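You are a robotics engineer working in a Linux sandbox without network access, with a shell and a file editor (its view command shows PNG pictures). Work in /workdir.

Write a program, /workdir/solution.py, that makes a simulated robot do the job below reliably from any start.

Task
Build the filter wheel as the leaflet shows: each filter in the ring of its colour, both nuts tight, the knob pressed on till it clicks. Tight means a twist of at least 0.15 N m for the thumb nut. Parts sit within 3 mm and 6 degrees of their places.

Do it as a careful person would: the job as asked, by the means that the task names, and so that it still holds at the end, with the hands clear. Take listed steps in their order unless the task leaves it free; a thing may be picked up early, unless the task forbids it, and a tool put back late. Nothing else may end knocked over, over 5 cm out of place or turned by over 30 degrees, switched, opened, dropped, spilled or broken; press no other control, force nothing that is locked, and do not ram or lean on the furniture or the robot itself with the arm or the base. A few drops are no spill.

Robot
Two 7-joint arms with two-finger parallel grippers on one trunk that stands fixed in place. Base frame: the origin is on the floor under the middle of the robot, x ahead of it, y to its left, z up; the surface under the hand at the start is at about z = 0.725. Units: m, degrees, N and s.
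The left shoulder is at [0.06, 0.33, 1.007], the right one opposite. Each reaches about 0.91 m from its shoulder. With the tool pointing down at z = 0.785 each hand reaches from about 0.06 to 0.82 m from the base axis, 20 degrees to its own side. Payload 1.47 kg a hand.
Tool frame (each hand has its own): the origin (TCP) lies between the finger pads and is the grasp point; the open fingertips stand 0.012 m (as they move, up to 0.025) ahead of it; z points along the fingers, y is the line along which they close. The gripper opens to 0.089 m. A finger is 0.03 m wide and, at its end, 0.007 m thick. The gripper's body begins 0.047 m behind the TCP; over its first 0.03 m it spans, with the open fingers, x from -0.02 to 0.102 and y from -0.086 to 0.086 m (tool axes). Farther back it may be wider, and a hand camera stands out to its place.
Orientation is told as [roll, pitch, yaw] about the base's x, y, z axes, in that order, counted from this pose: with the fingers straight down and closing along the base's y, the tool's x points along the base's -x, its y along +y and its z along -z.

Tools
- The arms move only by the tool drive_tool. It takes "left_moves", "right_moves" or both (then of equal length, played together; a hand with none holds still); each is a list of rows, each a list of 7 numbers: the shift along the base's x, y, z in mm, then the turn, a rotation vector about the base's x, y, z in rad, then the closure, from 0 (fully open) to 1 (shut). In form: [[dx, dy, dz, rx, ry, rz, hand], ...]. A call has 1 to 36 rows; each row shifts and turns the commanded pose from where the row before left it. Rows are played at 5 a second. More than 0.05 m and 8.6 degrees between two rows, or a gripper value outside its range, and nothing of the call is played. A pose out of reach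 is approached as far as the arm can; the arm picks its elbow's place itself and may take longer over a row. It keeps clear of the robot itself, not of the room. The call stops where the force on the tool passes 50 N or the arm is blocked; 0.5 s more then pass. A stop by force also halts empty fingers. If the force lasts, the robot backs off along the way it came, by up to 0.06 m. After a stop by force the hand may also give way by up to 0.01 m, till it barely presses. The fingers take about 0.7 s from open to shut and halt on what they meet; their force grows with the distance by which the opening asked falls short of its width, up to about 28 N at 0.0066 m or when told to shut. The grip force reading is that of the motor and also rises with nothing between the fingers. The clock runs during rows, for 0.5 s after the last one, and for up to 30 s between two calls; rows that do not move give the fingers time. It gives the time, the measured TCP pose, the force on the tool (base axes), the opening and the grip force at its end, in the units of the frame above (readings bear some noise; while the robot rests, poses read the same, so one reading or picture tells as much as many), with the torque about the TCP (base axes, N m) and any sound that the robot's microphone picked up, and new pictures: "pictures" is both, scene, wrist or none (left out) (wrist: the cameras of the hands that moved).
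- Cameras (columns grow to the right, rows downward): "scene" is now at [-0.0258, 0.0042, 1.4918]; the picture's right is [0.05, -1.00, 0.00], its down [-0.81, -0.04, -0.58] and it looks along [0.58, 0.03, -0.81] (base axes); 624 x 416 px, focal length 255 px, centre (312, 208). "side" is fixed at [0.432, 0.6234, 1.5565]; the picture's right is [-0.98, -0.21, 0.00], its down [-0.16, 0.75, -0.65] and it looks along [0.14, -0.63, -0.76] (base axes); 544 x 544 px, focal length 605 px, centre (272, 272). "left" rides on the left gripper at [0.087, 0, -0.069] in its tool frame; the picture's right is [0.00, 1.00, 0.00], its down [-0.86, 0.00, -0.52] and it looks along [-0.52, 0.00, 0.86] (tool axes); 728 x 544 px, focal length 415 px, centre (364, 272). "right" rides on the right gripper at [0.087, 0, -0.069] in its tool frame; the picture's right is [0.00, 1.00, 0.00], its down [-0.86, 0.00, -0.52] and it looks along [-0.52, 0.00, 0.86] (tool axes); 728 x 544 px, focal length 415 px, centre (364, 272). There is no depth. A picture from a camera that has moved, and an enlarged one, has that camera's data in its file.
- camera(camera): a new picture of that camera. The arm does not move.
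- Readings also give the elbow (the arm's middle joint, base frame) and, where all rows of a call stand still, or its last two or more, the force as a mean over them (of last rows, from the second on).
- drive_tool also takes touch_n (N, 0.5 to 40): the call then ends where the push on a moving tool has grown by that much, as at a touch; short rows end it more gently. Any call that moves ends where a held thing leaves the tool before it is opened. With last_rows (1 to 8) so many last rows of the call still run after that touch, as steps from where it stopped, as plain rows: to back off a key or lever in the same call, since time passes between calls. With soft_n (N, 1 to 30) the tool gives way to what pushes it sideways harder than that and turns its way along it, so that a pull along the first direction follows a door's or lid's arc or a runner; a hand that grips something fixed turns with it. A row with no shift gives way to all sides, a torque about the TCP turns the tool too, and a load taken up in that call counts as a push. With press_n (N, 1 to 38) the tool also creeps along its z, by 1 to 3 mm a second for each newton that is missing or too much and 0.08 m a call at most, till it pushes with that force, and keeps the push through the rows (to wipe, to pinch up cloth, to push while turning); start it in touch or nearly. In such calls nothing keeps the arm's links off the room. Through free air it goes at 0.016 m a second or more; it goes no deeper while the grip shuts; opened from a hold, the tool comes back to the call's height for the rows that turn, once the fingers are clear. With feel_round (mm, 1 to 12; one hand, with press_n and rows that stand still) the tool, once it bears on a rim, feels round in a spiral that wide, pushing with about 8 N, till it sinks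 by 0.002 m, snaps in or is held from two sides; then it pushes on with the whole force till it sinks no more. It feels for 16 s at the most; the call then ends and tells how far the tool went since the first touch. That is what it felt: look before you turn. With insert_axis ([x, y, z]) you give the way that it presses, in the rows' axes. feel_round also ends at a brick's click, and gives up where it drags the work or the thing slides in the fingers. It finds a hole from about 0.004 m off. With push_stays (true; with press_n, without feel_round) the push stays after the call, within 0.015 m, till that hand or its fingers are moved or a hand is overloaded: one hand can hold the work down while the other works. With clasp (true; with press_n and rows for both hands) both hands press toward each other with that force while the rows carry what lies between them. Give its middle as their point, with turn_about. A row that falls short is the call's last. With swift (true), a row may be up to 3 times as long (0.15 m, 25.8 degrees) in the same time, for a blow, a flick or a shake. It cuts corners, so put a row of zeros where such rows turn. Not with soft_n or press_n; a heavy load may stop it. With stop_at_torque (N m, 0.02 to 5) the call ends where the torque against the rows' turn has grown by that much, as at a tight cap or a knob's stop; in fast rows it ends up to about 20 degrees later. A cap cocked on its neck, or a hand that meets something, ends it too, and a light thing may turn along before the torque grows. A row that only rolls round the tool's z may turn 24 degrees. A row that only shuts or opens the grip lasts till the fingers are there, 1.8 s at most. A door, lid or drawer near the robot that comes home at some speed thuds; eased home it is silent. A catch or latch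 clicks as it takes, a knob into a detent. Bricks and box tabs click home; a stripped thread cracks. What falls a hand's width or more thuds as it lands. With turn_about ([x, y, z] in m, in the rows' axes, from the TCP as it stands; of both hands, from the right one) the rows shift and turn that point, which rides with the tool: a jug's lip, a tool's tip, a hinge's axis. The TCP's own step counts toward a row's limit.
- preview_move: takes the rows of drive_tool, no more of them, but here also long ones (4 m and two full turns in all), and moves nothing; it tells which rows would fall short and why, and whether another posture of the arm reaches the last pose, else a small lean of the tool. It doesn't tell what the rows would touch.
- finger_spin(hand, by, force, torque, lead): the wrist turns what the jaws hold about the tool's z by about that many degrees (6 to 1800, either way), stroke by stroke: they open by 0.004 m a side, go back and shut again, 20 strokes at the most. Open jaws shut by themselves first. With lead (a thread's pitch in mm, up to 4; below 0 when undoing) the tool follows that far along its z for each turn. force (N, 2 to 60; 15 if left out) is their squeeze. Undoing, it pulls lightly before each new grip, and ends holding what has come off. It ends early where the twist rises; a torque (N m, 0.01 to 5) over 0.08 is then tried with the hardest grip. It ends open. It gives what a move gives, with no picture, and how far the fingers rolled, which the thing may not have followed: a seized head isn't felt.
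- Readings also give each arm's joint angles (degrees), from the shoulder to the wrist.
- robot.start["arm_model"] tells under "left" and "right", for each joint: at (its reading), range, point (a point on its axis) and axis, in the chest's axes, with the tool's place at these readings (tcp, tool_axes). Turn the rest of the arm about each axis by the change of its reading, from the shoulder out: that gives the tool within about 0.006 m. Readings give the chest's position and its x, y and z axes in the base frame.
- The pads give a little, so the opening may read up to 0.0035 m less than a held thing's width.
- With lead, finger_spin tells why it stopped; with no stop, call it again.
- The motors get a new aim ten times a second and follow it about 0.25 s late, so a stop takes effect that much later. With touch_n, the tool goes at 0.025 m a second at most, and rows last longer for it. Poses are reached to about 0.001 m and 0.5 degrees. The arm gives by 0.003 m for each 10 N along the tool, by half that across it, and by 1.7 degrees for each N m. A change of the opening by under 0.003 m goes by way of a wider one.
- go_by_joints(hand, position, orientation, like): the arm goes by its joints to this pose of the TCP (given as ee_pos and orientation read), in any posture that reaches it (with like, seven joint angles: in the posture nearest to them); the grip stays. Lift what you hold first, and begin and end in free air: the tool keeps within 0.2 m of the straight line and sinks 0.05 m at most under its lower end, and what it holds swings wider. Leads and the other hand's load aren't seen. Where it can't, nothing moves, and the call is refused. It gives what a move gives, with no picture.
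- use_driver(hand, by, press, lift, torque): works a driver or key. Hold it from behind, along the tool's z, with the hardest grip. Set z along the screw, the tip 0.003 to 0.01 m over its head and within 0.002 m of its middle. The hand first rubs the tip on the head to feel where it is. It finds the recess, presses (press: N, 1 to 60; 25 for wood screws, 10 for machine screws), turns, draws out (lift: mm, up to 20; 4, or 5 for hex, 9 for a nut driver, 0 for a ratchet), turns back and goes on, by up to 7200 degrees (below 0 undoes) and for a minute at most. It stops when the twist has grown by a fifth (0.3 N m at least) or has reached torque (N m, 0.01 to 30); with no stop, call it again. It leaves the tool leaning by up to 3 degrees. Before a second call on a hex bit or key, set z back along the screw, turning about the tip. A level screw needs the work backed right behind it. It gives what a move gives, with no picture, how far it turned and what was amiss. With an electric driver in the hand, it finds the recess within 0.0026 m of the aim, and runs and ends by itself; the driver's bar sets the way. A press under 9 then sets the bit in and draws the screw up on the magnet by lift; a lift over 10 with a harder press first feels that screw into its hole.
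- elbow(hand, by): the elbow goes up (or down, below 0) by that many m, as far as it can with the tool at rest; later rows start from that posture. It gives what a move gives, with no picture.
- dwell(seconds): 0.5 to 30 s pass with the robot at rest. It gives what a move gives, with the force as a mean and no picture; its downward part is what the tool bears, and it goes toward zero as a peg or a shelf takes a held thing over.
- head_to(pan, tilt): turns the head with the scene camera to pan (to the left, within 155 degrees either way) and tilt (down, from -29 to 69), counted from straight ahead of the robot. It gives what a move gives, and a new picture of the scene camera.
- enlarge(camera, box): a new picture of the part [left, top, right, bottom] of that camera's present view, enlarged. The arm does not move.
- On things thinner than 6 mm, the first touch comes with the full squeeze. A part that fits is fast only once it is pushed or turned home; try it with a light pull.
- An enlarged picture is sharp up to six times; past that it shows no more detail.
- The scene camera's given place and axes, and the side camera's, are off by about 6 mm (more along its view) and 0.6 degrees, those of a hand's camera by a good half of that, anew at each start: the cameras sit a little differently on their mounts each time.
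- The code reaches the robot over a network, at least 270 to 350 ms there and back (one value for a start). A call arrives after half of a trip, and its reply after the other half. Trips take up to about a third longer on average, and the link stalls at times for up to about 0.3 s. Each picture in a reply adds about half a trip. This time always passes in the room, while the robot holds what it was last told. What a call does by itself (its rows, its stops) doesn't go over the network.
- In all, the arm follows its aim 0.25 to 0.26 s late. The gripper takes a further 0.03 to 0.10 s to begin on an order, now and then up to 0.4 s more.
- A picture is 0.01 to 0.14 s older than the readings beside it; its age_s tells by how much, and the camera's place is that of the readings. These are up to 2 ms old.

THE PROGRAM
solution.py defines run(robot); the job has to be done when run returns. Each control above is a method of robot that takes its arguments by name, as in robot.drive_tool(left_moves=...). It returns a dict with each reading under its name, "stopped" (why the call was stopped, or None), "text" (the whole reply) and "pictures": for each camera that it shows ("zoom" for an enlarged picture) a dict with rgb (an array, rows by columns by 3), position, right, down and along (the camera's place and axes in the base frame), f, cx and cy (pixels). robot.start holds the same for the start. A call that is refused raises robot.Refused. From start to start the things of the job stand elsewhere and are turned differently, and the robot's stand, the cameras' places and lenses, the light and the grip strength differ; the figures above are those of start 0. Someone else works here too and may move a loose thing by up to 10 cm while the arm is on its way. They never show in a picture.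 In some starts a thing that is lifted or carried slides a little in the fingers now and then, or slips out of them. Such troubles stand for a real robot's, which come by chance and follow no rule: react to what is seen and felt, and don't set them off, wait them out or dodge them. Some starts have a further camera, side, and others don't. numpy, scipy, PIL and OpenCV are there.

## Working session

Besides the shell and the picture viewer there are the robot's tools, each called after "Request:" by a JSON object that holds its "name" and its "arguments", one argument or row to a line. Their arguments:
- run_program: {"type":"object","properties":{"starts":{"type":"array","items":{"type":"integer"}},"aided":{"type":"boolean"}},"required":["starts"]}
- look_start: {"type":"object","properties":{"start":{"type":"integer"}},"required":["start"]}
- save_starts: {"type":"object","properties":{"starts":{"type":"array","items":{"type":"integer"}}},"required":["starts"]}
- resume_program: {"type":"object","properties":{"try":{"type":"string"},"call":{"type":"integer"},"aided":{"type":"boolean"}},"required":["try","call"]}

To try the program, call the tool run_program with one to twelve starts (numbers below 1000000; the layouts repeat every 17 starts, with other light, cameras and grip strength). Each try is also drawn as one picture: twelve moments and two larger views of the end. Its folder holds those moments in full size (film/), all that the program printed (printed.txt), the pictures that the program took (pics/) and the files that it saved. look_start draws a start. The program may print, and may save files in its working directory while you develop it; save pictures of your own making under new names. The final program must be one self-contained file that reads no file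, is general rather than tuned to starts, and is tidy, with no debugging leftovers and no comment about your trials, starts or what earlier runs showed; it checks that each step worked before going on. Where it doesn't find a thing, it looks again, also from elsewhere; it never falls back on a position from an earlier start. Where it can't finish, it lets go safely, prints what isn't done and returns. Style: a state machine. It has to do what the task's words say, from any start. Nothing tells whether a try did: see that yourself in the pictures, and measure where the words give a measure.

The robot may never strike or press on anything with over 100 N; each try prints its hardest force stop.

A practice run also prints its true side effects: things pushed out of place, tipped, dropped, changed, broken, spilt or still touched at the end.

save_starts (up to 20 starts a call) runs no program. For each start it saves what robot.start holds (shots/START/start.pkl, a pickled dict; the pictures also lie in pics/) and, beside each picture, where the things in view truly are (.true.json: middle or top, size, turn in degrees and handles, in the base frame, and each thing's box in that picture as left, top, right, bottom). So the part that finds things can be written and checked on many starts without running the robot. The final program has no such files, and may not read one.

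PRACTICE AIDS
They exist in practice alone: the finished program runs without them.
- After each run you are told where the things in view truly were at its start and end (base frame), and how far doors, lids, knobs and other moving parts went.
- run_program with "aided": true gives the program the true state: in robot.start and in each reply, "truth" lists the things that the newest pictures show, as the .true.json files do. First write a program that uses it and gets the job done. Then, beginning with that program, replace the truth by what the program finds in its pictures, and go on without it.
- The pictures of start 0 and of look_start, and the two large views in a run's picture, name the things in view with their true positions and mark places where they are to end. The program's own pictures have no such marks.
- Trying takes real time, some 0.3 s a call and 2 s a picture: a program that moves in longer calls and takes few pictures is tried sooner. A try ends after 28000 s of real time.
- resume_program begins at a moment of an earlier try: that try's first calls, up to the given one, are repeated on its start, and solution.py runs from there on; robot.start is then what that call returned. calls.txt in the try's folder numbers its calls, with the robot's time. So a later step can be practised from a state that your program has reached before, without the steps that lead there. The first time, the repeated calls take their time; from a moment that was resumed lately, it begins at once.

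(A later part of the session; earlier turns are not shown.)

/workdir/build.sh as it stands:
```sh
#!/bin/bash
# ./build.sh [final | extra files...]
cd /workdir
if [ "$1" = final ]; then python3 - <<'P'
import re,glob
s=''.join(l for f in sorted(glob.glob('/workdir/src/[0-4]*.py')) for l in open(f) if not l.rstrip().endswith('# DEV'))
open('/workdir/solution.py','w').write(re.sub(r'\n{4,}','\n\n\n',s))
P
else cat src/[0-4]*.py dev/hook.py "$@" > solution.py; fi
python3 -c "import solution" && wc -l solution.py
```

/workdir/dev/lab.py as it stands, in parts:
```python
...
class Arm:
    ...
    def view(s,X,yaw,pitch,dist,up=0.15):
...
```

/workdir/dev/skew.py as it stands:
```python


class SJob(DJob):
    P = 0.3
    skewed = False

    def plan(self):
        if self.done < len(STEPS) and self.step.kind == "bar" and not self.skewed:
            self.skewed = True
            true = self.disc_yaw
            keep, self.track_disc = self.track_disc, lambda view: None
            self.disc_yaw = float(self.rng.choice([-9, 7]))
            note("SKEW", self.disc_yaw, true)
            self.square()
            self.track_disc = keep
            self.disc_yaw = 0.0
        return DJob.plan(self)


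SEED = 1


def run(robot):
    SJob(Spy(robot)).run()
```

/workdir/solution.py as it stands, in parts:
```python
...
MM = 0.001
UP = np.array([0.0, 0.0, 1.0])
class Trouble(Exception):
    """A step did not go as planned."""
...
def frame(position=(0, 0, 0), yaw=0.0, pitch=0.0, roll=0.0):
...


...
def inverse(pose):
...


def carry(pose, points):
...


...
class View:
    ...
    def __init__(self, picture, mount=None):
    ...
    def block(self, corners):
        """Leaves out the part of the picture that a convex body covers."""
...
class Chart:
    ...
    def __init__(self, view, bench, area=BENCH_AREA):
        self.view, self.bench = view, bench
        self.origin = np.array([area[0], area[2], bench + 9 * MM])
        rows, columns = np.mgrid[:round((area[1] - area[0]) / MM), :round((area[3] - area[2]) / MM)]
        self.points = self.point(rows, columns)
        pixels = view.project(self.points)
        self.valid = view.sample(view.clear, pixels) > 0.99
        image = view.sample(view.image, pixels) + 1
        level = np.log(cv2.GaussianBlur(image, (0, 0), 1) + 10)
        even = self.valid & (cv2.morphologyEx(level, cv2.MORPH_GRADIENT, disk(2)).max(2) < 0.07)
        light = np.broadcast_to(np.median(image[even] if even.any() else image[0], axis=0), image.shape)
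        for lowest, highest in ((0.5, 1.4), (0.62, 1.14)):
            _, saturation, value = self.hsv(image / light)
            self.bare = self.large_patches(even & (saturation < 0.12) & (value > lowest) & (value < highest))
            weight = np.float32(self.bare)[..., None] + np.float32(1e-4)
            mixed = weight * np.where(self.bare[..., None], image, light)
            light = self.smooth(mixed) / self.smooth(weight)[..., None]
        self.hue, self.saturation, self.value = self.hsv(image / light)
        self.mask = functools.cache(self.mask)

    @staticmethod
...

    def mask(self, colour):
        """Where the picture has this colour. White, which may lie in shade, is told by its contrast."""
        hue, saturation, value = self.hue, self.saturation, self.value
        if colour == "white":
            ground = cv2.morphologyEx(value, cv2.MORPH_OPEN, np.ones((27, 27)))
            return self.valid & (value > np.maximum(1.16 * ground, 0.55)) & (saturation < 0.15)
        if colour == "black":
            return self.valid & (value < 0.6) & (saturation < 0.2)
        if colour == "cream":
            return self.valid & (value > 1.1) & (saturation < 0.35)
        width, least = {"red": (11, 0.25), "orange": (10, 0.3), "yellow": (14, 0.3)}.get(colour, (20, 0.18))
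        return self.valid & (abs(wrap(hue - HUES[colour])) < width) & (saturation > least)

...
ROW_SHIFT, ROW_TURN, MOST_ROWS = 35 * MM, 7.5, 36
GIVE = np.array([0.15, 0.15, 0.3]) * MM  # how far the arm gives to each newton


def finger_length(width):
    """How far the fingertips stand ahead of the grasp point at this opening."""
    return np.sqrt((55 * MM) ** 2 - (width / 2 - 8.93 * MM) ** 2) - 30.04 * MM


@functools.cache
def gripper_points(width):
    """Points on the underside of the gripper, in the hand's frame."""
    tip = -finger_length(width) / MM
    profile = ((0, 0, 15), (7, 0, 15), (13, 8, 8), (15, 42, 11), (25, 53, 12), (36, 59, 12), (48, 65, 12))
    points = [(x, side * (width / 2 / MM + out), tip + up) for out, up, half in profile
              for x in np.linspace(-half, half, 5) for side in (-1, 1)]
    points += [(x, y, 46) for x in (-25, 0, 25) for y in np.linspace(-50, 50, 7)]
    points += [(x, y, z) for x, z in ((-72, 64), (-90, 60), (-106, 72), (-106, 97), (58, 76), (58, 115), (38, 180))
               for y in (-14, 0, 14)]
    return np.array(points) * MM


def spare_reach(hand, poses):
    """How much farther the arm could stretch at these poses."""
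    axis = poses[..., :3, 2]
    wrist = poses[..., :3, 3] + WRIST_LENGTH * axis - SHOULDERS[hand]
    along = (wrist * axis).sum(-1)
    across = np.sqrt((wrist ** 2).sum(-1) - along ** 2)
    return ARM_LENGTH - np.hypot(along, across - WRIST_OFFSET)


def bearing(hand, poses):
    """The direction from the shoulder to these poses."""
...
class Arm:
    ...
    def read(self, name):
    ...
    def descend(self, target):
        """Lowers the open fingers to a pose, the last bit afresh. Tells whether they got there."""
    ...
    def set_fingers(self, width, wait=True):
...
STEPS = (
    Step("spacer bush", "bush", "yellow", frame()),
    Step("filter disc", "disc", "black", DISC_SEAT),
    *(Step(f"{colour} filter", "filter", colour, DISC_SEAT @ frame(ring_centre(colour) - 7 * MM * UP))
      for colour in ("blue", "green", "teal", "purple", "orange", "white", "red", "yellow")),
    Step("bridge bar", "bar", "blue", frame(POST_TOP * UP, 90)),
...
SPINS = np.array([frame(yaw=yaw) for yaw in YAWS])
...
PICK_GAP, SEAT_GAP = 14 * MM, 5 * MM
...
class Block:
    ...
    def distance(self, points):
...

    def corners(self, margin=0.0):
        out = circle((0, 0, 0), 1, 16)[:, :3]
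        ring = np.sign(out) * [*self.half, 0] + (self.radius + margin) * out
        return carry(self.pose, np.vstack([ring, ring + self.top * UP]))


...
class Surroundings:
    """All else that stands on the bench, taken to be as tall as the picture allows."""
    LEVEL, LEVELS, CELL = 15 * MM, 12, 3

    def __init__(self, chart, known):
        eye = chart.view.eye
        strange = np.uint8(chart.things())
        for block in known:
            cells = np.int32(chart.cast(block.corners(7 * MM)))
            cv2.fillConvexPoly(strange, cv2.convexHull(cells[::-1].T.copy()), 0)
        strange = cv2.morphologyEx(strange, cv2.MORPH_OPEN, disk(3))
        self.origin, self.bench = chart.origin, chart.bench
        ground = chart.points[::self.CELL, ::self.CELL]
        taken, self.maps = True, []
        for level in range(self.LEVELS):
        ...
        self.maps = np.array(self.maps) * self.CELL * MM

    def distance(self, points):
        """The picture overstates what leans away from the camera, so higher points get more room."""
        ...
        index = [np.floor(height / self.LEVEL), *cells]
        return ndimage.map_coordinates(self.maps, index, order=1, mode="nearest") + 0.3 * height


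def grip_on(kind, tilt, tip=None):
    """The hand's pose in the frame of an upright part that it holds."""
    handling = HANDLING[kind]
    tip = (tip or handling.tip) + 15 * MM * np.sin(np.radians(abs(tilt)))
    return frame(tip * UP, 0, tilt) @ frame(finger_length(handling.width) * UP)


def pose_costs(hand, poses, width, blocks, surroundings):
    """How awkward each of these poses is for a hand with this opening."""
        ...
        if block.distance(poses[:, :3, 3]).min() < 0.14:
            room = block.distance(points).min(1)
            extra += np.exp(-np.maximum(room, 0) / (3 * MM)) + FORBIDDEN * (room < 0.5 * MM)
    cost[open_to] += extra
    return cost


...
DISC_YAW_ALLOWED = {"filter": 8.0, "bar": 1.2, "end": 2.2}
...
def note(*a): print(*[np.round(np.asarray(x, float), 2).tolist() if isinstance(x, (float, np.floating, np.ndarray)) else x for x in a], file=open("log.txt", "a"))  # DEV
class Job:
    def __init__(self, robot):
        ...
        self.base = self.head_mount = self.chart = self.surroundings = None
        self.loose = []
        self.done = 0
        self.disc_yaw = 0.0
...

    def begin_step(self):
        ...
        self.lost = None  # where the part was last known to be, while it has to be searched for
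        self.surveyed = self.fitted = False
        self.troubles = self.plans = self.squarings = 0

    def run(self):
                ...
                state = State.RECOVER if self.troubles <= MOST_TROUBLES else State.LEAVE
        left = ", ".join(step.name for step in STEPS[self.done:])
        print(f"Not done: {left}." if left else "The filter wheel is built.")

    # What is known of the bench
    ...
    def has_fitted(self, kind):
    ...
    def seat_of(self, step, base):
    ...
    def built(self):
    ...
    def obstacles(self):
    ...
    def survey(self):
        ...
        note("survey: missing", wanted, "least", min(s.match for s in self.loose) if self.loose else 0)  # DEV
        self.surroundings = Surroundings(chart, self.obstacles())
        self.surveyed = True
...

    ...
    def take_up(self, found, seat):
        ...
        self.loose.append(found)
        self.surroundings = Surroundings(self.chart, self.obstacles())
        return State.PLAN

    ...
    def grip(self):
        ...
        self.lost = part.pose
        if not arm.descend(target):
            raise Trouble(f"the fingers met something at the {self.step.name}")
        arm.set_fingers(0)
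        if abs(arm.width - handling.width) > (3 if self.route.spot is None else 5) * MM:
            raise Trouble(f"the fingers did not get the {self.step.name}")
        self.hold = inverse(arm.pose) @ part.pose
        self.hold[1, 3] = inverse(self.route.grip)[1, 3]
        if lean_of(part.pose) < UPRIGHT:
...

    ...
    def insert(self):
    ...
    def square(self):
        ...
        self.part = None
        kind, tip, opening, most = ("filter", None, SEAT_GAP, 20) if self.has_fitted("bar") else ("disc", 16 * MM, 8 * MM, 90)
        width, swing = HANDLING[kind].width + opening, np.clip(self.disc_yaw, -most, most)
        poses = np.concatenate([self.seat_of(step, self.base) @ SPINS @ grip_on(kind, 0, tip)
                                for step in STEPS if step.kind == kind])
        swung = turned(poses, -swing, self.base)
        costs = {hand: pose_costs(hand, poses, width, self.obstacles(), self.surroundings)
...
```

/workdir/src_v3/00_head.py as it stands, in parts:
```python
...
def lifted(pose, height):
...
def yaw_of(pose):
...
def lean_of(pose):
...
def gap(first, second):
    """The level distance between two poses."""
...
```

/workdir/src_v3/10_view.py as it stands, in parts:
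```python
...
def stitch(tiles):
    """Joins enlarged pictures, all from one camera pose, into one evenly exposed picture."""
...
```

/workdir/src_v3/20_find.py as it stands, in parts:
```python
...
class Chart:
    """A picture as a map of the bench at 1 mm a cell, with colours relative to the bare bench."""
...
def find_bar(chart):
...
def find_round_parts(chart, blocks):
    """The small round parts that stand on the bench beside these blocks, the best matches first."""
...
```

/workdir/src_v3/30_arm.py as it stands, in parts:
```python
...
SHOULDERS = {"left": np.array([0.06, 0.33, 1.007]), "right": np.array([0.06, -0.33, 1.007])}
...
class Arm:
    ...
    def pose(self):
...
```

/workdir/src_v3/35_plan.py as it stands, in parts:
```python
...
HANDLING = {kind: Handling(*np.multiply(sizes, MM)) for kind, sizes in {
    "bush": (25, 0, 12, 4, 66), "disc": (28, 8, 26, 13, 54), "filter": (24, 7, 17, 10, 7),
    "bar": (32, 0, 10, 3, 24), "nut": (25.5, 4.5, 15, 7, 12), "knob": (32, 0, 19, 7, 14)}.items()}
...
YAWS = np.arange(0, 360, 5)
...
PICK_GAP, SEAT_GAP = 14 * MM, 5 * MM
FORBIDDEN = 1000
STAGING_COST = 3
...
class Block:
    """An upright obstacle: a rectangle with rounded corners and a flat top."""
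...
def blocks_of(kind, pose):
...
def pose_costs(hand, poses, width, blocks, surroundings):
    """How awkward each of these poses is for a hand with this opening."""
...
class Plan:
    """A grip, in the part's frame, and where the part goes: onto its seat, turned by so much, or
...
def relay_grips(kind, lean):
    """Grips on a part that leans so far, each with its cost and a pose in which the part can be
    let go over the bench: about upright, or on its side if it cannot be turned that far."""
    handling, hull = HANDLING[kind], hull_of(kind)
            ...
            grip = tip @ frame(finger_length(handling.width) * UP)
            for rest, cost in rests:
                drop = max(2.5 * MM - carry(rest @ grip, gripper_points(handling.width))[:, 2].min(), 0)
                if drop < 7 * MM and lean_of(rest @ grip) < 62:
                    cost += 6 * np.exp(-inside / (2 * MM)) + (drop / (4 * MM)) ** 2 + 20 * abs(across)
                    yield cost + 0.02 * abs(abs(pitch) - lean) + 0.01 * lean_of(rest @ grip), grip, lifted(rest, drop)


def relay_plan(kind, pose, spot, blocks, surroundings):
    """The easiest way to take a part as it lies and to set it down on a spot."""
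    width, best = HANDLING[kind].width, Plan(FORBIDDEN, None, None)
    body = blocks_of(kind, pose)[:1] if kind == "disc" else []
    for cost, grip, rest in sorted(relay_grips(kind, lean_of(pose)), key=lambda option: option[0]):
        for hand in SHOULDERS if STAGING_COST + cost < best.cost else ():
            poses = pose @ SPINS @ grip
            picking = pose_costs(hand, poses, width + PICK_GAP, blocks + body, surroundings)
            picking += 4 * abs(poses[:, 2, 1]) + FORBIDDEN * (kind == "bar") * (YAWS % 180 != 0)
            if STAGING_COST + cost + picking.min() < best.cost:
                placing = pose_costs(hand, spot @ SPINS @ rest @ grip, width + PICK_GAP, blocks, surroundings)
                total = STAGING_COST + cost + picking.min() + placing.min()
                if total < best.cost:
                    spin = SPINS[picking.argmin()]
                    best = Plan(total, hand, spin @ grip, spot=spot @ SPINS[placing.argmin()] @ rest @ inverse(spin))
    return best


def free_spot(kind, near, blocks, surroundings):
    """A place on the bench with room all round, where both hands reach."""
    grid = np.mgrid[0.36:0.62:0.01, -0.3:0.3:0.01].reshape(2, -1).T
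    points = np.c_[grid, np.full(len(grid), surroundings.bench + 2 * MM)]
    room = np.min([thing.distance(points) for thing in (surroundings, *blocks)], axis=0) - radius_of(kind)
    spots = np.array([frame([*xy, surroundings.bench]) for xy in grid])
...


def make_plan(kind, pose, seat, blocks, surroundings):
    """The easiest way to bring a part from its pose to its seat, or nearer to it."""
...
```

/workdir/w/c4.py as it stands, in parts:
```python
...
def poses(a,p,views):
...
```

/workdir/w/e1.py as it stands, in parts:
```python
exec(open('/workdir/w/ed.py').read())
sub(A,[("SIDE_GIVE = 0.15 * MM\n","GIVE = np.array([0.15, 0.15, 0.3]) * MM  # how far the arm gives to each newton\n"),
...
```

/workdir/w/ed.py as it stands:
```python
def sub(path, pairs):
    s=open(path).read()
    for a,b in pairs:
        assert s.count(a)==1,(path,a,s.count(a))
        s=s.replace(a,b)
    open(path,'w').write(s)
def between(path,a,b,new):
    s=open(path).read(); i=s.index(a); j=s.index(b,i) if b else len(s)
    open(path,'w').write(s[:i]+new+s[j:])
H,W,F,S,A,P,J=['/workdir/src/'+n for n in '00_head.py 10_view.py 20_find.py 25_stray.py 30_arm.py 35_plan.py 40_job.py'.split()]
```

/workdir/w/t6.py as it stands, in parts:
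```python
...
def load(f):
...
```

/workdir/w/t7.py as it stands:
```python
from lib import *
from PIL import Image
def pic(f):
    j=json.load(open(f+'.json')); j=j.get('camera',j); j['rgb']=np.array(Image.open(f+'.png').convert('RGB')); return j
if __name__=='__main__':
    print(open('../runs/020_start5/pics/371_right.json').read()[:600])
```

```bash
cd /workdir; sed -n 66,92p runs/025_start16/log.txt | cut -c1-200; ls runs/025_start16/pics | grep png | tail -12 | tr '\n' ' '; python3 - <<'E'
import pickle,cv2,numpy as np
d=pickle.load(open('runs/025_start16/insp08.pkl','rb'))
print([ (t['name'],t['centre'],t['size'],t['tilt']) for t in d['truth'] if 'teal' in t['name'] or 'base' in t['name']])
cv2.imwrite('w/m.png',np.hstack([cv2.resize(v[0][60:420,130:600,::-1],None,fx=1,fy=1) for v in d['views']]))
E
```

```text
DROP teal filter at [0.63, -0.07, 0.8] tilt 45
TROUBLE insert: dropped on purpose
RECOVER at [0.63, -0.07, 0.8] 32.4 [-0.3, -0.4, -0.2] 354.4
  head disc -1.5 -0.79 0.96
survey: missing [] least 0.42
  unfold right [-70.3, -47.9, 18.4, 139.4, 13.4, 87.4, -31.3]
  inspect 4 right [0.63, -0.07]
  lump [658.4, 9.2, 738.5] 324 [660.61, -0.85, 737.13] axis [-0.14, 0.99, -0.02] 0.59
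  inspect 5 right [0.66, -0.0]
  lump [659.61, 7.15, 738.5] 326 [660.98, -0.64, 736.8] axis [-0.15, 0.99, -0.01] 0.64
  found [660.98, -0.64, 736.8] lean 90.46 0.64
== teal filter left 8.54 tilt 35.97 ('staged at', [0.548, -0.033, 0.729], 'lean', 16, 'hand', 39) 417.2
  unfold left [-3.6, -50.7, -24.0, 139.2, -18.7, 89.0, 41.2]
TROUBLE grip: the fingers met something at the teal filter
RECOVER at [0.66, 0.02, 0.78] 39.0 [-0.5, -3.7, 2.0] 451.6
  head disc -1.5 -0.79 0.96
survey: missing [] least 0.42
  unfold right [-47.7, -44.8, 4.2, 140.0, 3.0, 84.9, -115.2]
  inspect 6 right [0.66, -0.0]
  lump [659.98, 7.36, 738.5] 336 [660.9, -0.74, 736.81] axis [-0.16, 0.99, -0.02] 0.62
  found [660.9, -0.74, 736.81] lean 91.0 0.62
== teal filter left 8.67 tilt 36.31 ('staged at', [0.548, -0.033, 0.729], 'lean', 16, 'hand', 39) 490.2
  unfold left [-25.2, -45.6, -10.9, 139.7, -7.9, 85.4, -39.6]
TROUBLE grip: the fingers met something at the teal filter
RECOVER at [0.66, 0.02, 0.78] 38.3 [-1.0, -2.0, 1.9] 523.7
  head disc -1.5 -0.79 0.96
survey: missing [] least 0.43
297_right.png 299_right.png 310_scene.png 311_zoom.png 312_zoom.png 313_zoom.png 314_zoom.png 315_zoom.png 316_zoom.png 320_right.png 322_right.png 324_right.png [('teal filter', [0.659, 0.007, 0.737], [0.024, 0.024, 0.018], 90)]
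```

View /workdir/w/m.png

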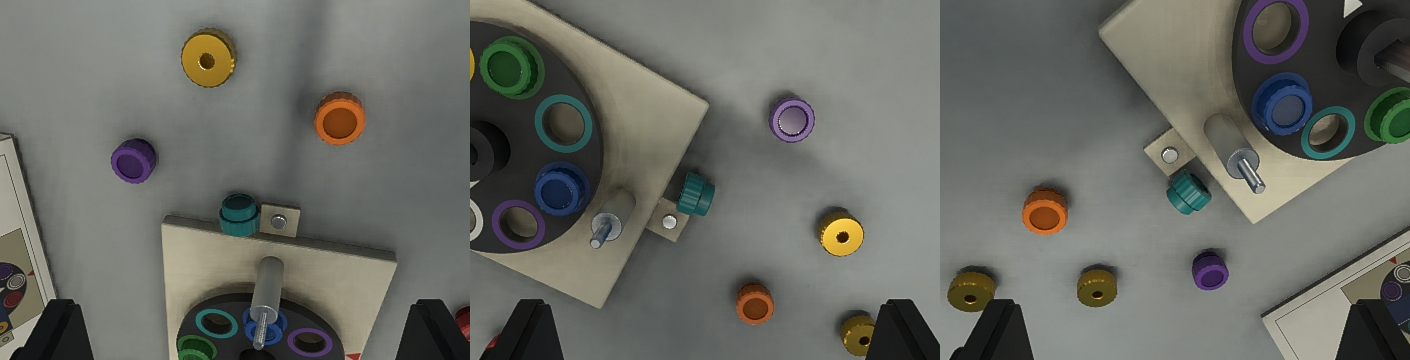

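```bash
cd /workdir; rm -rf runs/0[01]*/pics runs/0[01]*/film; python3 - <<'E'
exec(open('/workdir/w/ed.py').read())
sub(F,[("        self.mask = functools.cache(self.mask)\n","        self.masks = {}\n"),
('''    def mask(self, colour):
        """Where the picture has this colour. White, which may lie in shade, is told by its contrast."""
''','''    def mask(self, colour):
        if colour not in self.masks:
            self.masks[colour] = self.find_colour(colour)
        return self.masks[colour]

    def find_colour(self, colour):
        """Where the picture has this colour. White, which may lie in shade, is told by its contrast."""
''')])
between(A,'@functools.cache\ndef gripper_points','def spare_reach','''@functools.cache
def gripper_points(width):
    """Points on the underside of the gripper, in the hand's frame."""
    tip = -finger_length(width) / MM
    points = [(x, side * (width / 2 / MM + out), tip + up) for out, up, half in FINGER_PROFILE
              for x in np.linspace(-half, half, 5) for side in (-1, 1)]
    points += [(x, y, 46) for x in (-25, 0, 25) for y in np.linspace(-50, 50, 7)]
    points += [(x, y, z) for x, z in ((-72, 64), (-90, 60), (-106, 72), (-106, 97), (58, 76), (58, 115), (38, 180))
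               for y in (-14, 0, 14)]
    return np.array(points) * MM


def gripper_distance(points, width):
    """How far points in the hand's frame are from the gripper, taken as boxes that reach up the arm."""
    pad, tip = width / 2 / MM, -finger_length(width) / MM
    boxes = [((-half, pad, tip + up), (half, pad + out, np.inf)) for out, up, half in FINGER_PROFILE]
    boxes += [((-25, 0, 46), (25, 50, np.inf)), ((-106, 0, 60), (0, 14, np.inf)), ((-40, 0, 76), (58, 40, np.inf))]
    low, high = np.swapaxes(boxes, 0, 1) * MM
    folded = np.where([False, True, False], abs(points), points)[..., None, :]
    return np.linalg.norm(folded - np.clip(folded, low, high), axis=-1).min(-1)


''')
sub(A,[('''GIVE = np.array([0.15, 0.15, 0.3]) * MM  # how far the arm gives to each newton
''','''GIVE = np.array([0.15, 0.15, 0.3]) * MM  # how far the arm gives to each newton

# A finger with its links, in mm: how far out from the pad, how far up from the tip, half the breadth.
FINGER_PROFILE = ((0, 0, 15), (7, 0, 15), (7, 20, 15), (13, 8, 8), (14, 25, 9), (15, 42, 11),
                  (25, 53, 12), (36, 59, 12), (48, 65, 12))
''')])
sub(P,[('''            room = block.distance(points).min(1)
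''','''            room = block.distance(points).min(1)
            if 0 < block.radius < 9 * MM:
                spine = (block.spine() - poses[open_to, None, :3, 3]) @ poses[open_to, :3, :3]
                room = np.minimum(room, gripper_distance(spine, width).min(1) - block.radius)
'''),
('''    def corners(self, margin=0.0):''','''    def spine(self):
        """Points on the axis of a round block."""
        return carry(self.pose, np.linspace(self.top / 3, self.top - self.radius, 9)[:, None] * UP)

    def corners(self, margin=0.0):'''),
('''    """All else that stands on the bench, taken to be as tall as the picture allows."""
''','''    """All else that stands on the bench, taken to be as tall as the picture allows, and the snags:
    poses on the way to which a hand has met something."""
'''),
('''    def __init__(self, chart, known):
        eye = chart.view.eye
''','''    def __init__(self, chart, known, snags):
        self.snags = snags
        eye = chart.view.eye
'''),
('''        return ndimage.map_coordinates(self.maps, index, order=1, mode="nearest") + 0.3 * height
''','''        return ndimage.map_coordinates(self.maps, index, order=1, mode="nearest") + 0.3 * height

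    def snag_costs(self, poses):
        """How much like the snags these poses of a hand are."""
        cost = 0
        for snag in self.snags:
            change = inverse(snag) @ poses
            unlike = (2 - abs(change[:, 1, 1]) - change[:, 2, 2]) / 0.1 + (change[:, :3, 3] ** 2).sum(1) / 0.02 ** 2
            cost += 6 * np.exp(-unlike)
        return cost
'''),
('''    cost[open_to] += extra
    return cost
''','''    cost[open_to] += extra
    return cost + surroundings.snag_costs(poses)
''')])
sub(J,[("        self.surveyed = self.fitted = False\n","        self.snags.clear()\n        self.surveyed = self.fitted = False\n"),
("        self.loose = []\n        self.done = 0","        self.loose, self.snags = [], []\n        self.done = 0"),
("Surroundings(chart, self.obstacles())","Surroundings(chart, self.obstacles(), self.snags)"),
("Surroundings(self.chart, self.obstacles())","Surroundings(self.chart, self.obstacles(), self.snags)"),
('''        if not arm.descend(target):
            raise Trouble(f"the fingers met something at the {self.step.name}")
        arm.set_fingers(0)
        if abs(arm.width - handling.width) > (3 if self.route.spot is None else 5) * MM:
''','''        if not arm.descend(target):
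            self.snags.append(target)
            raise Trouble(f"the fingers met something at the {self.step.name}")
        arm.set_fingers(0)
        if abs(arm.width - handling.width) > (3 if self.route.spot is None else 5) * MM:
            self.snags.append(target)
'''),
('''        poses = np.concatenate([self.seat_of(step, self.base) @ SPINS @ grip_on(kind, 0, tip)
                                for step in STEPS if step.kind == kind])
''','''        poses = np.concatenate([self.seat_of(step, self.base) @ SPINS @ frame([across, 0, 0]) @ grip_on(kind, 0, tip)
                                for step in STEPS if step.kind == kind for across in shifts])
'''),
('''        kind, tip, opening, most = ("filter", None, SEAT_GAP, 20) if self.has_fitted("bar") else ("disc", 16 * MM, 8 * MM, 90)
''','''        kind, tip, opening, shifts, most = "disc", 16 * MM, 8 * MM, (0,), 90
        if self.has_fitted("bar"):
            kind, tip, opening, shifts, most = "filter", 11 * MM, 4 * MM, (-12 * MM, 12 * MM), 20
'''),
('''        if not arm.descend(target):
            raise Trouble("the fingers met something at the disc")
''','''        if not arm.descend(target):
            self.snags.append(target)
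            raise Trouble("the fingers met something at the disc")
'''),
('''        left = ", ".join(step.name for step in STEPS[self.done:])
        print(f"Not done: {left}." if left else "The filter wheel is built.")
''','''        left = [step.name for step in STEPS[self.done:]]
        if abs(self.disc_yaw) > DISC_YAW_ALLOWED["end"]:
            left.append("turning the white ring to the mark")
        print(f"Not done: {', '.join(left)}." if left else "The filter wheel is built.")
        note("peak MB", __import__("resource").getrusage(0).ru_maxrss // 1024)  # DEV
'''),
])
E
./build.sh; cat > w/t14.py <<'E'
import sys,pickle,time,json,glob,resource; sys.path.insert(0,'/workdir')
from solution import *
import solution
from PIL import Image
def pic(f):
    d=json.load(open(f[:-4]+'.json')); d['rgb']=np.array(Image.open(f).convert('RGB')); return d
rss=lambda: resource.getrusage(0).ru_maxrss//1024
print(rss())
R='/workdir/runs/025_start16/'
tiles=[pic(R+f'pics/{k}_zoom.png') for k in range(311,317)]
print(tiles[0].keys())
E
python3 w/t14.py; grep -n "def pic" -A8 w/t7.py
```

```text
1855 solution.py
93
dict_keys(['position', 'right', 'down', 'along', 'f', 'cx', 'cy', 'age_s', 'rgb'])
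3:def pic(f):
4-    j=json.load(open(f+'.json')); j=j.get('camera',j); j['rgb']=np.array(Image.open(f+'.png').convert('RGB')); return j
5-if __name__=='__main__':
6-    print(open('../runs/020_start5/pics/371_right.json').read()[:600])
```

```bash
cd /workdir; cat >> w/t14.py <<'E'
solution.note=lambda *a:None
view=stitch(tiles); print('stitch',view.rgb.shape,view.rgb.dtype,rss())
d=pickle.load(open(R+'insp08.pkl','rb'))
chart=Chart(view,d['bench']); print('chart',rss())
blocks=[Block(*b) for b in d['blocks']]
t=time.time(); f=find_round_parts(chart,blocks[:8]); find_bar(chart); print('parts',len(f),rss(),time.time()-t)
snags=[]
sur=Surroundings(chart,blocks,snags); print('sur',rss())
base=lifted(blocks[0].pose,12*MM)
z=np.array([-0.16,0.99,0]); z/=np.linalg.norm(z); pose=frame([0.6609,-0.0007,0.7368]); pose[:3,:3]=np.array([np.cross(UP,z),UP,z]).T
seat=base@STEPS[4].seat
for k in range(4):
    t=time.time()
    try: p=make_plan('filter',pose,seat,blocks,sur)
    except Trouble as e: print(e); break
    h=pose@p.grip; print(p.cost,p.hand,h[:3,3].round(3),'z',h[:3,2].round(2),'y',h[:3,1].round(2),lean_of(p.spot),time.time()-t,rss()); snags.append(h)
snags.clear()
# plain plans
for st in STEPS[4:10]:
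  s=[x for x in f if x.colour==st.colour and x.kind=='filter']
  if s:
    t=time.time(); p=make_plan('filter',s[0].pose,base@st.seat,[b for b in blocks if gap(b.pose,s[0].pose)>0.005],sur); print(st.name,p.cost,p.hand,time.time()-t)
# final squaring
built=blocks_of('base',base)+[b for s in STEPS for b in blocks_of(s.kind,base@frame(yaw=7*(s.kind=='filter'))@s.seat)]
poses=np.concatenate([base@frame(yaw=7)@s.seat@SPINS@frame([a,0,0])@grip_on('filter',0,11*MM) for s in STEPS if s.kind=='filter' for a in (-12*MM,12*MM)])
for hand in SHOULDERS:
    c=pose_costs(hand,poses,28*MM,built,sur); k=c.argmin(); print(hand,c.min(),(inverse(base)@poses[k])[:3,3].round(3),yaw_of(poses[k]))
E
python3 w/t14.py
```

```text
93
dict_keys(['position', 'right', 'down', 'along', 'f', 'cx', 'cy', 'age_s', 'rgb'])
stitch (808, 1831, 3) float32 213
chart 279
parts 11 321 2.4489665031433105
sur 321
12.942359208403255 left [ 0.661 -0.001  0.758] z [-0.  0.  1.] y [-0.99 -0.16 -0.  ] 89.99999999999999 37.208061933517456 321
14.15135020338946 right [0.661 0.001 0.758] z [ 0.1  -0.63  0.77] y [0.99 0.16 0.  ] 89.99999999999999 37.92215633392334 321
16.056111730353212 left [0.665 0.012 0.76 ] z [0.21 0.3  0.93] y [-0.95 -0.15  0.26] 89.99999999999999 41.3348867893219 321
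18.59772202654379 right [0.658 0.016 0.761] z [ 0.03 -0.17  0.98] y [0.99 0.16 0.  ] 89.99999999999999 45.32950806617737 321
teal filter 4.657651931054714 left 24.462018489837646
purple filter 1.4313017481924124 right 0.3559432029724121
orange filter 0.42297942800982613 left 0.4295785427093506
white filter 0.4108033405965814 left 0.44899773597717285
red filter 0.3537198171381058 left 0.5070879459381104
yellow filter 0.6797280292044002 left 0.4183952808380127
left 1.4167389695551067 [-0.056 -0.001  0.049] 157.04337832545238
right 1.4799270232458788 [-0.054 -0.013  0.049] -142.95662167454762
```

```bash
cd /workdir; python3 - <<'E'
exec(open('/workdir/w/ed.py').read())
between(P,'def relay_plan(','def free_spot','''def relay_plan(kind, pose, spot, blocks, surroundings):
    """The easiest way to take a part as it lies and to set it down on a spot."""
    width, best = HANDLING[kind].width + PICK_GAP, Plan(FORBIDDEN, None, None)
    body = blocks_of(kind, pose)[:1] if kind == "disc" else []
    options = []
    for grip, rests in relay_grips(kind, lean_of(pose)):
        poses = pose @ SPINS @ grip
        askew = 4 * abs(poses[:, 2, 1]) + FORBIDDEN * (kind == "bar") * (YAWS % 180 != 0)
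        for hand in SHOULDERS:
            picking = askew + pose_costs(hand, poses, width, blocks + body, surroundings)
            options += [(STAGING_COST + cost + picking.min(), hand, SPINS[picking.argmin()], grip, rest)
                        for cost, rest in rests]
    for cost, hand, spin, grip, rest in sorted(options, key=lambda option: option[0]):
        if cost >= best.cost:
            break
        placing = pose_costs(hand, spot @ SPINS @ rest @ grip, width, blocks, surroundings)
        if cost + placing.min() < best.cost:
            placed = spot @ SPINS[placing.argmin()] @ rest @ inverse(spin)
            best = Plan(cost + placing.min(), hand, spin @ grip, spot=placed)
    return best


''')
sub(P,[('''    """Grips on a part that leans so far, each with its cost and a pose in which the part can be
    let go over the bench: about upright, or on its side if it cannot be turned that far."""''','''    """Grips on a part that leans so far, each with the costs and poses at which the part can be
    let go over the bench: about upright, or on its side if it cannot be turned that far."""'''),
('''            for rest, cost in rests:
                drop = max(2.5 * MM - carry(rest @ grip, gripper_points(handling.width))[:, 2].min(), 0)
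                if drop < 7 * MM and lean_of(rest @ grip) < 62:
                    cost += 6 * np.exp(-inside / (2 * MM)) + (drop / (4 * MM)) ** 2 + 20 * abs(across)
                    yield cost + 0.02 * abs(abs(pitch) - lean) + 0.01 * lean_of(rest @ grip), grip, lifted(rest, drop)
''','''            effort = 6 * np.exp(-inside / (2 * MM)) + 20 * abs(across) + 0.02 * abs(abs(pitch) - lean)
            ways = []
            for rest, cost in rests:
                hand = rest @ grip
                drop = max(2.5 * MM - carry(hand, gripper_points(handling.width))[:, 2].min(), 0)
                if drop < 7 * MM and lean_of(hand) < 62:
                    ways.append((cost + effort + (drop / (4 * MM)) ** 2 + 0.01 * lean_of(hand), lifted(rest, drop)))
            if ways:
                yield grip, ways
''')])
E
./build.sh; python3 w/t14.py
```

```text
1863 solution.py
93
dict_keys(['position', 'right', 'down', 'along', 'f', 'cx', 'cy', 'age_s', 'rgb'])
stitch (808, 1831, 3) float32 213
chart 279
parts 11 321 2.360029697418213
sur 321
12.942359208403255 left [ 0.661 -0.001  0.758] z [-0.  0.  1.] y [-0.99 -0.16 -0.  ] 89.99999999999999 16.624531507492065 322
14.15135020338946 right [0.661 0.001 0.758] z [ 0.1  -0.63  0.77] y [0.99 0.16 0.  ] 89.99999999999999 17.378028631210327 322
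16.056111730353212 left [0.665 0.012 0.76 ] z [0.21 0.3  0.93] y [-0.95 -0.15  0.26] 89.99999999999999 18.185166597366333 322
18.59772202654379 right [0.658 0.016 0.761] z [ 0.03 -0.17  0.98] y [0.99 0.16 0.  ] 89.99999999999999 16.391849040985107 322
teal filter 4.657651931054714 left 27.98016381263733
purple filter 1.4313017481924124 right 0.3463292121887207
orange filter 0.42297942800982613 left 0.34813714027404785
white filter 0.4108033405965814 left 0.3406217098236084
red filter 0.3537198171381058 left 0.4484527111053467
yellow filter 0.6797280292044002 left 0.41478466987609863
left 1.4167389695551067 [-0.056 -0.001  0.049] 157.04337832545238
right 1.4799270232458788 [-0.054 -0.013  0.049] -142.95662167454762
```

```bash
cd /workdir; python3 - <<'E'
exec(open('/workdir/w/ed.py').read())
between(P,'    options = []\n    for grip, rests in relay_grips','def free_spot','''    grips = sorted(relay_grips(kind, lean_of(pose)), key=lambda option: option[1][0][0])
    for (grip, ways), hand in itertools.product(grips, SHOULDERS):
        if STAGING_COST + ways[0][0] >= best.cost:
            break
        poses = pose @ SPINS @ grip
        picking = STAGING_COST + pose_costs(hand, poses, width, blocks + body, surroundings)
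        picking += 4 * abs(poses[:, 2, 1]) + FORBIDDEN * (kind == "bar") * (YAWS % 180 != 0)
        spin = SPINS[picking.argmin()]
        for cost, rest in ways:
            if cost + picking.min() >= best.cost:
                break
            placing = pose_costs(hand, spot @ SPINS @ rest @ grip, width, blocks, surroundings)
            total = cost + picking.min() + placing.min()
            if total < best.cost:
                best = Plan(total, hand, spin @ grip, spot=spot @ SPINS[placing.argmin()] @ rest @ inverse(spin))
    return best


''')
sub(P,[("                yield grip, ways\n","                yield grip, sorted(ways, key=lambda way: way[0])\n"),
("each with the costs and poses at which the part can be\n    let go over the bench:","each with the ways (cost, pose) in which the part can be\n    let go over the bench:")])
E
./build.sh; python3 w/t14.py; sed -i 's/^SEED = 1/SEED = 2/' dev/skew.py; ./build.sh dev/drops.py dev/skew.py
```

```text
1863 solution.py
93
dict_keys(['position', 'right', 'down', 'along', 'f', 'cx', 'cy', 'age_s', 'rgb'])
stitch (808, 1831, 3) float32 213
chart 279
parts 11 321 2.7956128120422363
sur 321
12.942359208403255 left [ 0.661 -0.001  0.758] z [-0.  0.  1.] y [-0.99 -0.16 -0.  ] 89.99999999999999 18.374587297439575 321
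14.15135020338946 right [0.661 0.001 0.758] z [ 0.1  -0.63  0.77] y [0.99 0.16 0.  ] 89.99999999999999 18.477652311325073 322
16.056111730353212 left [0.665 0.012 0.76 ] z [0.21 0.3  0.93] y [-0.95 -0.15  0.26] 89.99999999999999 16.83267045021057 322
18.59772202654379 right [0.658 0.016 0.761] z [ 0.03 -0.17  0.98] y [0.99 0.16 0.  ] 89.99999999999999 20.27371311187744 322
teal filter 4.657651931054714 left 30.681488752365112
purple filter 1.4313017481924124 right 0.4189186096191406
orange filter 0.42297942800982613 left 0.4031822681427002
white filter 0.4108033405965814 left 0.4145662784576416
red filter 0.3537198171381058 left 0.5074539184570312
yellow filter 0.6797280292044002 left 0.4539628028869629
left 1.4167389695551067 [-0.056 -0.001  0.049] 157.04337832545238
right 1.4799270232458788 [-0.054 -0.013  0.049] -142.95662167454762
1934 solution.py
```

Request:
{"name": "run_program", "arguments": {
  "starts": [3,7,15,16],
  "aided": true
}}

```text
start 3: the program ran to its end; ended at 1321 s after 494 calls; force stops 0; side effects: none; picture: runs/026_start3/film.png
truly, at the start (base frame, m): spacer bush middle [0.717, 0.12, 0.731], turned -116.0 degrees; filter disc middle [0.496, 0.386, 0.738], turned 83.0 degrees; purple filter middle [0.701, -0.131, 0.734], turned -75.0 degrees; blue filter middle [0.467, -0.076, 0.734], turned 20.0 degrees; teal filter middle [0.56, -0.083, 0.734], turned 134.0 degrees; green filter middle [0.379, -0.14, 0.734], turned 110.0 degrees; yellow filter middle [0.417, 0.131, 0.734], turned -166.0 degrees; orange filter middle [0.71, 0.19, 0.734], turned 54.0 degrees; red filter middle [0.464, -0.123, 0.734], turned 117.0 degrees; white filter middle [0.632, -0.076, 0.734], turned 168.0 degrees; bridge bar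 middle [0.696, 0.389, 0.73], turned -78.0 degrees; thumb nut middle [0.385, 0.198, 0.733], turned -20.0 degrees; thumb nut middle [0.418, -0.069, 0.733], turned 134.0 degrees; wheel knob middle [0.635, -0.192, 0.735], turned -52.0 degrees; clamp washer middle [0.505, -0.325, 0.729], turned -90.0 degrees; rotor thumb nut middle [0.58, -0.32, 0.733], turned 90.0 degrees
truly, at the end (base frame, m): spacer bush middle [0.585, 0.12, 0.743], turned -21.0 degrees; filter disc middle [0.585, 0.121, 0.762], turned -90.0 degrees; purple filter middle [0.553, 0.089, 0.759], turned -88.0 degrees; blue filter middle [0.585, 0.076, 0.759], turned -16.0 degrees; teal filter middle [0.616, 0.089, 0.759], turned -152.0 degrees; green filter middle [0.629, 0.121, 0.759], turned 170.0 degrees; yellow filter middle [0.616, 0.152, 0.759], turned 141.0 degrees; orange filter middle [0.585, 0.166, 0.759], turned 18.0 degrees; red filter middle [0.553, 0.153, 0.759], turned -146.0 degrees; white filter middle [0.54, 0.121, 0.759], turned -112.0 degrees; bridge bar middle [0.585, 0.12, 0.784], turned -90.0 degrees; thumb nut middle [0.585, 0.196, 0.797], turned -45.0 degrees; thumb nut middle [0.585, 0.044, 0.797], turned 47.0 degrees; wheel knob middle [0.585, 0.12, 0.799], turned 17.0 degrees; rotor middle [0.54, -0.44, 0.738], turned -70.0 degrees; clamp washer middle [0.505, -0.325, 0.729], turned -90.0 degrees
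insert: dropped on purpose
insert: dropped on purpose
insert: the bridge bar has slid in the fingers
insert: the bridge bar has slid in the fingers
insert: dropped on purpose
approach: the right thumb nut is not where it was
stage: the left arm was stopped: stopped in row 10 (left hand): the held thing left the tool; the commanded pose is now the measured one
insert: dropped on purpose
The filter wheel is built.

start 7: the program ran to its end; ended at 4456 s after 1237 calls; force stops 1, the hardest at 62 N; side effects: spin washer was pushed out of place; picture: runs/026_start7/film.png
truly, at the start (base frame, m): spacer bush middle [0.534, 0.218, 0.731], turned 89.0 degrees; filter disc middle [0.373, 0.216, 0.738], turned -88.0 degrees; purple filter middle [0.593, -0.067, 0.734], turned -82.0 degrees; blue filter middle [0.641, -0.071, 0.734], turned -38.0 degrees; teal filter middle [0.73, 0.048, 0.734], turned -175.0 degrees; green filter middle [0.439, 0.039, 0.734], turned 147.0 degrees; yellow filter middle [0.721, -0.093, 0.734], turned 1.0 degrees; orange filter middle [0.472, -0.087, 0.734], turned 88.0 degrees; red filter middle [0.698, 0.142, 0.734], turned 109.0 degrees; white filter middle [0.521, -0.197, 0.734], turned 97.0 degrees; bridge bar middle [0.723, 0.301, 0.73], turned -86.0 degrees; thumb nut middle [0.595, 0.231, 0.733], turned 60.0 degrees; thumb nut middle [0.712, -0.001, 0.733], turned -99.0 degrees; wheel knob middle [0.434, 0.097, 0.735], turned 48.0 degrees; clamp washer middle [0.505, -0.375, 0.729], turned -90.0 degrees; rotor thumb nut middle [0.58, -0.37, 0.733], turned 90.0 degrees
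truly, at the end (base frame, m): spacer bush middle [0.585, 0.07, 0.743], turned 100.0 degrees; filter disc middle [0.585, 0.07, 0.762], turned -97.0 degrees; purple filter middle [0.55, 0.042, 0.759], turned -31.0 degrees; blue filter middle [0.579, 0.026, 0.759], turned 45.0 degrees; teal filter middle [0.612, 0.035, 0.759], turned 23.0 degrees; green filter middle [0.629, 0.064, 0.759], turned -153.0 degrees; yellow filter middle [0.62, 0.098, 0.759], turned -123.0 degrees; orange filter middle [0.59, 0.114, 0.759], turned 36.0 degrees; red filter middle [0.557, 0.105, 0.759], turned 139.0 degrees; white filter middle [0.54, 0.075, 0.759], turned 101.0 degrees; bridge bar middle [0.585, 0.07, 0.784], turned -90.0 degrees; thumb nut middle [0.396, 0.241, 0.737], turned 143.0 degrees; thumb nut middle [0.585, 0.146, 0.797], turned 121.0 degrees; wheel knob middle [0.434, 0.097, 0.735], turned 48.0 degrees; rotor middle [0.54, -0.49, 0.738], turned -70.0 degrees
insert: dropped on purpose
insert: dropped on purpose
insert: the right arm was stopped: stopped in row 11 (right hand): the held thing left the tool; the commanded pose is now the measured one
insert: dropped on purpose
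insert: the left arm was stopped: stopped in row 8 (left hand): the held thing left the tool; the commanded pose is now the measured one
insert: the left arm was stopped: stopped in row 9 (left hand): the held thing left the tool; the commanded pose is now the measured one
stage: the left arm was stopped: stopped in row 1 (left hand): the force on the tool passed its limit at 62 N (the readings are from after the stop); the commanded pose is now the measured one
stage: the left arm was stopped: stopped (left hand): the held thing left the tool; the commanded pose is now the measured one
grip: the fingers did not get the right thumb nut
grip: the fingers did not get the right thumb nut
grip: the fingers did not get the right thumb nut
grip: the fingers did not get the right thumb nut
grip: the fingers did not get the right thumb nut
grip: the fingers did not get the right thumb nut
grip: the fingers did not get the right thumb nut
grip: the fingers did not get the right thumb nut
grip: the fingers did not get the right thumb nut
Not done: right thumb nut, knob, turning the white ring to the mark.

start 15: the program ran to its end; ended at 1220 s after 429 calls; force stops 0; side effects: none; picture: runs/026_start15/film.png
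truly, at the start (base frame, m): spacer bush middle [0.512, 0.157, 0.731], turned 26.0 degrees; filter disc middle [0.481, 0.256, 0.738], turned 2.0 degrees; purple filter middle [0.495, -0.233, 0.734], turned -43.0 degrees; blue filter middle [0.505, -0.1, 0.734], turned -8.0 degrees; teal filter middle [0.499, -0.283, 0.734], turned -114.0 degrees; green filter middle [0.628, -0.26, 0.734], turned 39.0 degrees; yellow filter middle [0.714, -0.09, 0.734], turned -26.0 degrees; orange filter middle [0.418, 0.113, 0.734], turned 88.0 degrees; red filter middle [0.471, -0.027, 0.734], turned 149.0 degrees; white filter middle [0.697, -0.193, 0.734], turned 40.0 degrees; bridge bar middle [0.683, 0.254, 0.73], turned -89.0 degrees; thumb nut middle [0.737, 0.152, 0.733], turned -87.0 degrees; thumb nut middle [0.698, -0.025, 0.733], turned -22.0 degrees; wheel knob middle [0.599, -0.172, 0.735], turned 23.0 degrees; clamp washer middle [0.505, -0.425, 0.729], turned -90.0 degrees; rotor thumb nut middle [0.58, -0.42, 0.733], turned 90.0 degrees
truly, at the end (base frame, m): spacer bush middle [0.585, 0.02, 0.743], turned 137.0 degrees; filter disc middle [0.585, 0.02, 0.762], turned -90.0 degrees; purple filter middle [0.554, -0.012, 0.759], turned -66.0 degrees; blue filter middle [0.585, -0.024, 0.759], turned 13.0 degrees; teal filter middle [0.617, -0.011, 0.759], turned -56.0 degrees; green filter middle [0.63, 0.021, 0.759], turned -88.0 degrees; yellow filter middle [0.617, 0.052, 0.759], turned 155.0 degrees; orange filter middle [0.585, 0.065, 0.759], turned 34.0 degrees; red filter middle [0.553, 0.052, 0.759], turned -169.0 degrees; white filter middle [0.54, 0.02, 0.759], turned -179.0 degrees; bridge bar middle [0.586, 0.02, 0.784], turned -90.0 degrees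; thumb nut middle [0.585, -0.056, 0.797], turned 0.0 degrees; thumb nut middle [0.585, 0.096, 0.797], turned -62.0 degrees; wheel knob middle [0.585, 0.02, 0.799], turned 83.0 degrees; clamp washer middle [0.505, -0.425, 0.729], turned -90.0 degrees; rotor middle [0.54, -0.54, 0.738], turned -70.0 degrees
insert: dropped on purpose
insert: dropped on purpose
insert: dropped on purpose
insert: dropped on purpose
The filter wheel is built.

start 16: the program ran to its end; ended at 1393 s after 492 calls; force stops 0; side effects: none; picture: runs/026_start16/film.png
truly, at the start (base frame, m): spacer bush middle [0.434, 0.104, 0.731], turned 171.0 degrees; filter disc middle [0.554, 0.351, 0.738], turned 124.0 degrees; purple filter middle [0.724, -0.018, 0.734], turned -18.0 degrees; blue filter middle [0.411, -0.105, 0.734], turned 145.0 degrees; teal filter middle [0.603, -0.194, 0.734], turned 107.0 degrees; green filter middle [0.508, -0.044, 0.734], turned -33.0 degrees; yellow filter middle [0.511, 0.139, 0.734], turned 45.0 degrees; orange filter middle [0.613, -0.061, 0.734], turned 5.0 degrees; red filter middle [0.5, 0.071, 0.734], turned 123.0 degrees; white filter middle [0.53, -0.167, 0.734], turned 128.0 degrees; bridge bar middle [0.756, 0.315, 0.73], turned -92.0 degrees; thumb nut middle [0.68, -0.082, 0.733], turned 57.0 degrees; thumb nut middle [0.626, -0.137, 0.733], turned 114.0 degrees; wheel knob middle [0.41, 0.051, 0.735], turned 11.0 degrees
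truly, at the end (base frame, m): spacer bush middle [0.635, 0.12, 0.743], turned -154.0 degrees; filter disc middle [0.635, 0.121, 0.762], turned -90.0 degrees; purple filter middle [0.603, 0.089, 0.759], turned -78.0 degrees; blue filter middle [0.635, 0.076, 0.759], turned 112.0 degrees; teal filter middle [0.666, 0.089, 0.759], turned 117.0 degrees; green filter middle [0.68, 0.12, 0.759], turned 11.0 degrees; yellow filter middle [0.667, 0.153, 0.759], turned -128.0 degrees; orange filter middle [0.635, 0.166, 0.759], turned -64.0 degrees; red filter middle [0.603, 0.153, 0.759], turned -151.0 degrees; white filter middle [0.59, 0.121, 0.759], turned 154.0 degrees; bridge bar middle [0.635, 0.121, 0.784], turned 90.0 degrees; thumb nut middle [0.635, 0.044, 0.797], turned 61.0 degrees; thumb nut middle [0.635, 0.196, 0.797], turned 99.0 degrees; wheel knob middle [0.635, 0.12, 0.799], turned -19.0 degrees
insert: the filter disc does not go into its seat
approach: the blue filter is not where it was
insert: dropped on purpose
insert: dropped on purpose
insert: the bridge bar has slid in the fingers
stage: the bridge bar slipped out of the fingers
insert: the left arm was stopped: stopped in row 12 (left hand): the held thing left the tool; the commanded pose is now the measured one
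The filter wheel is built.
```

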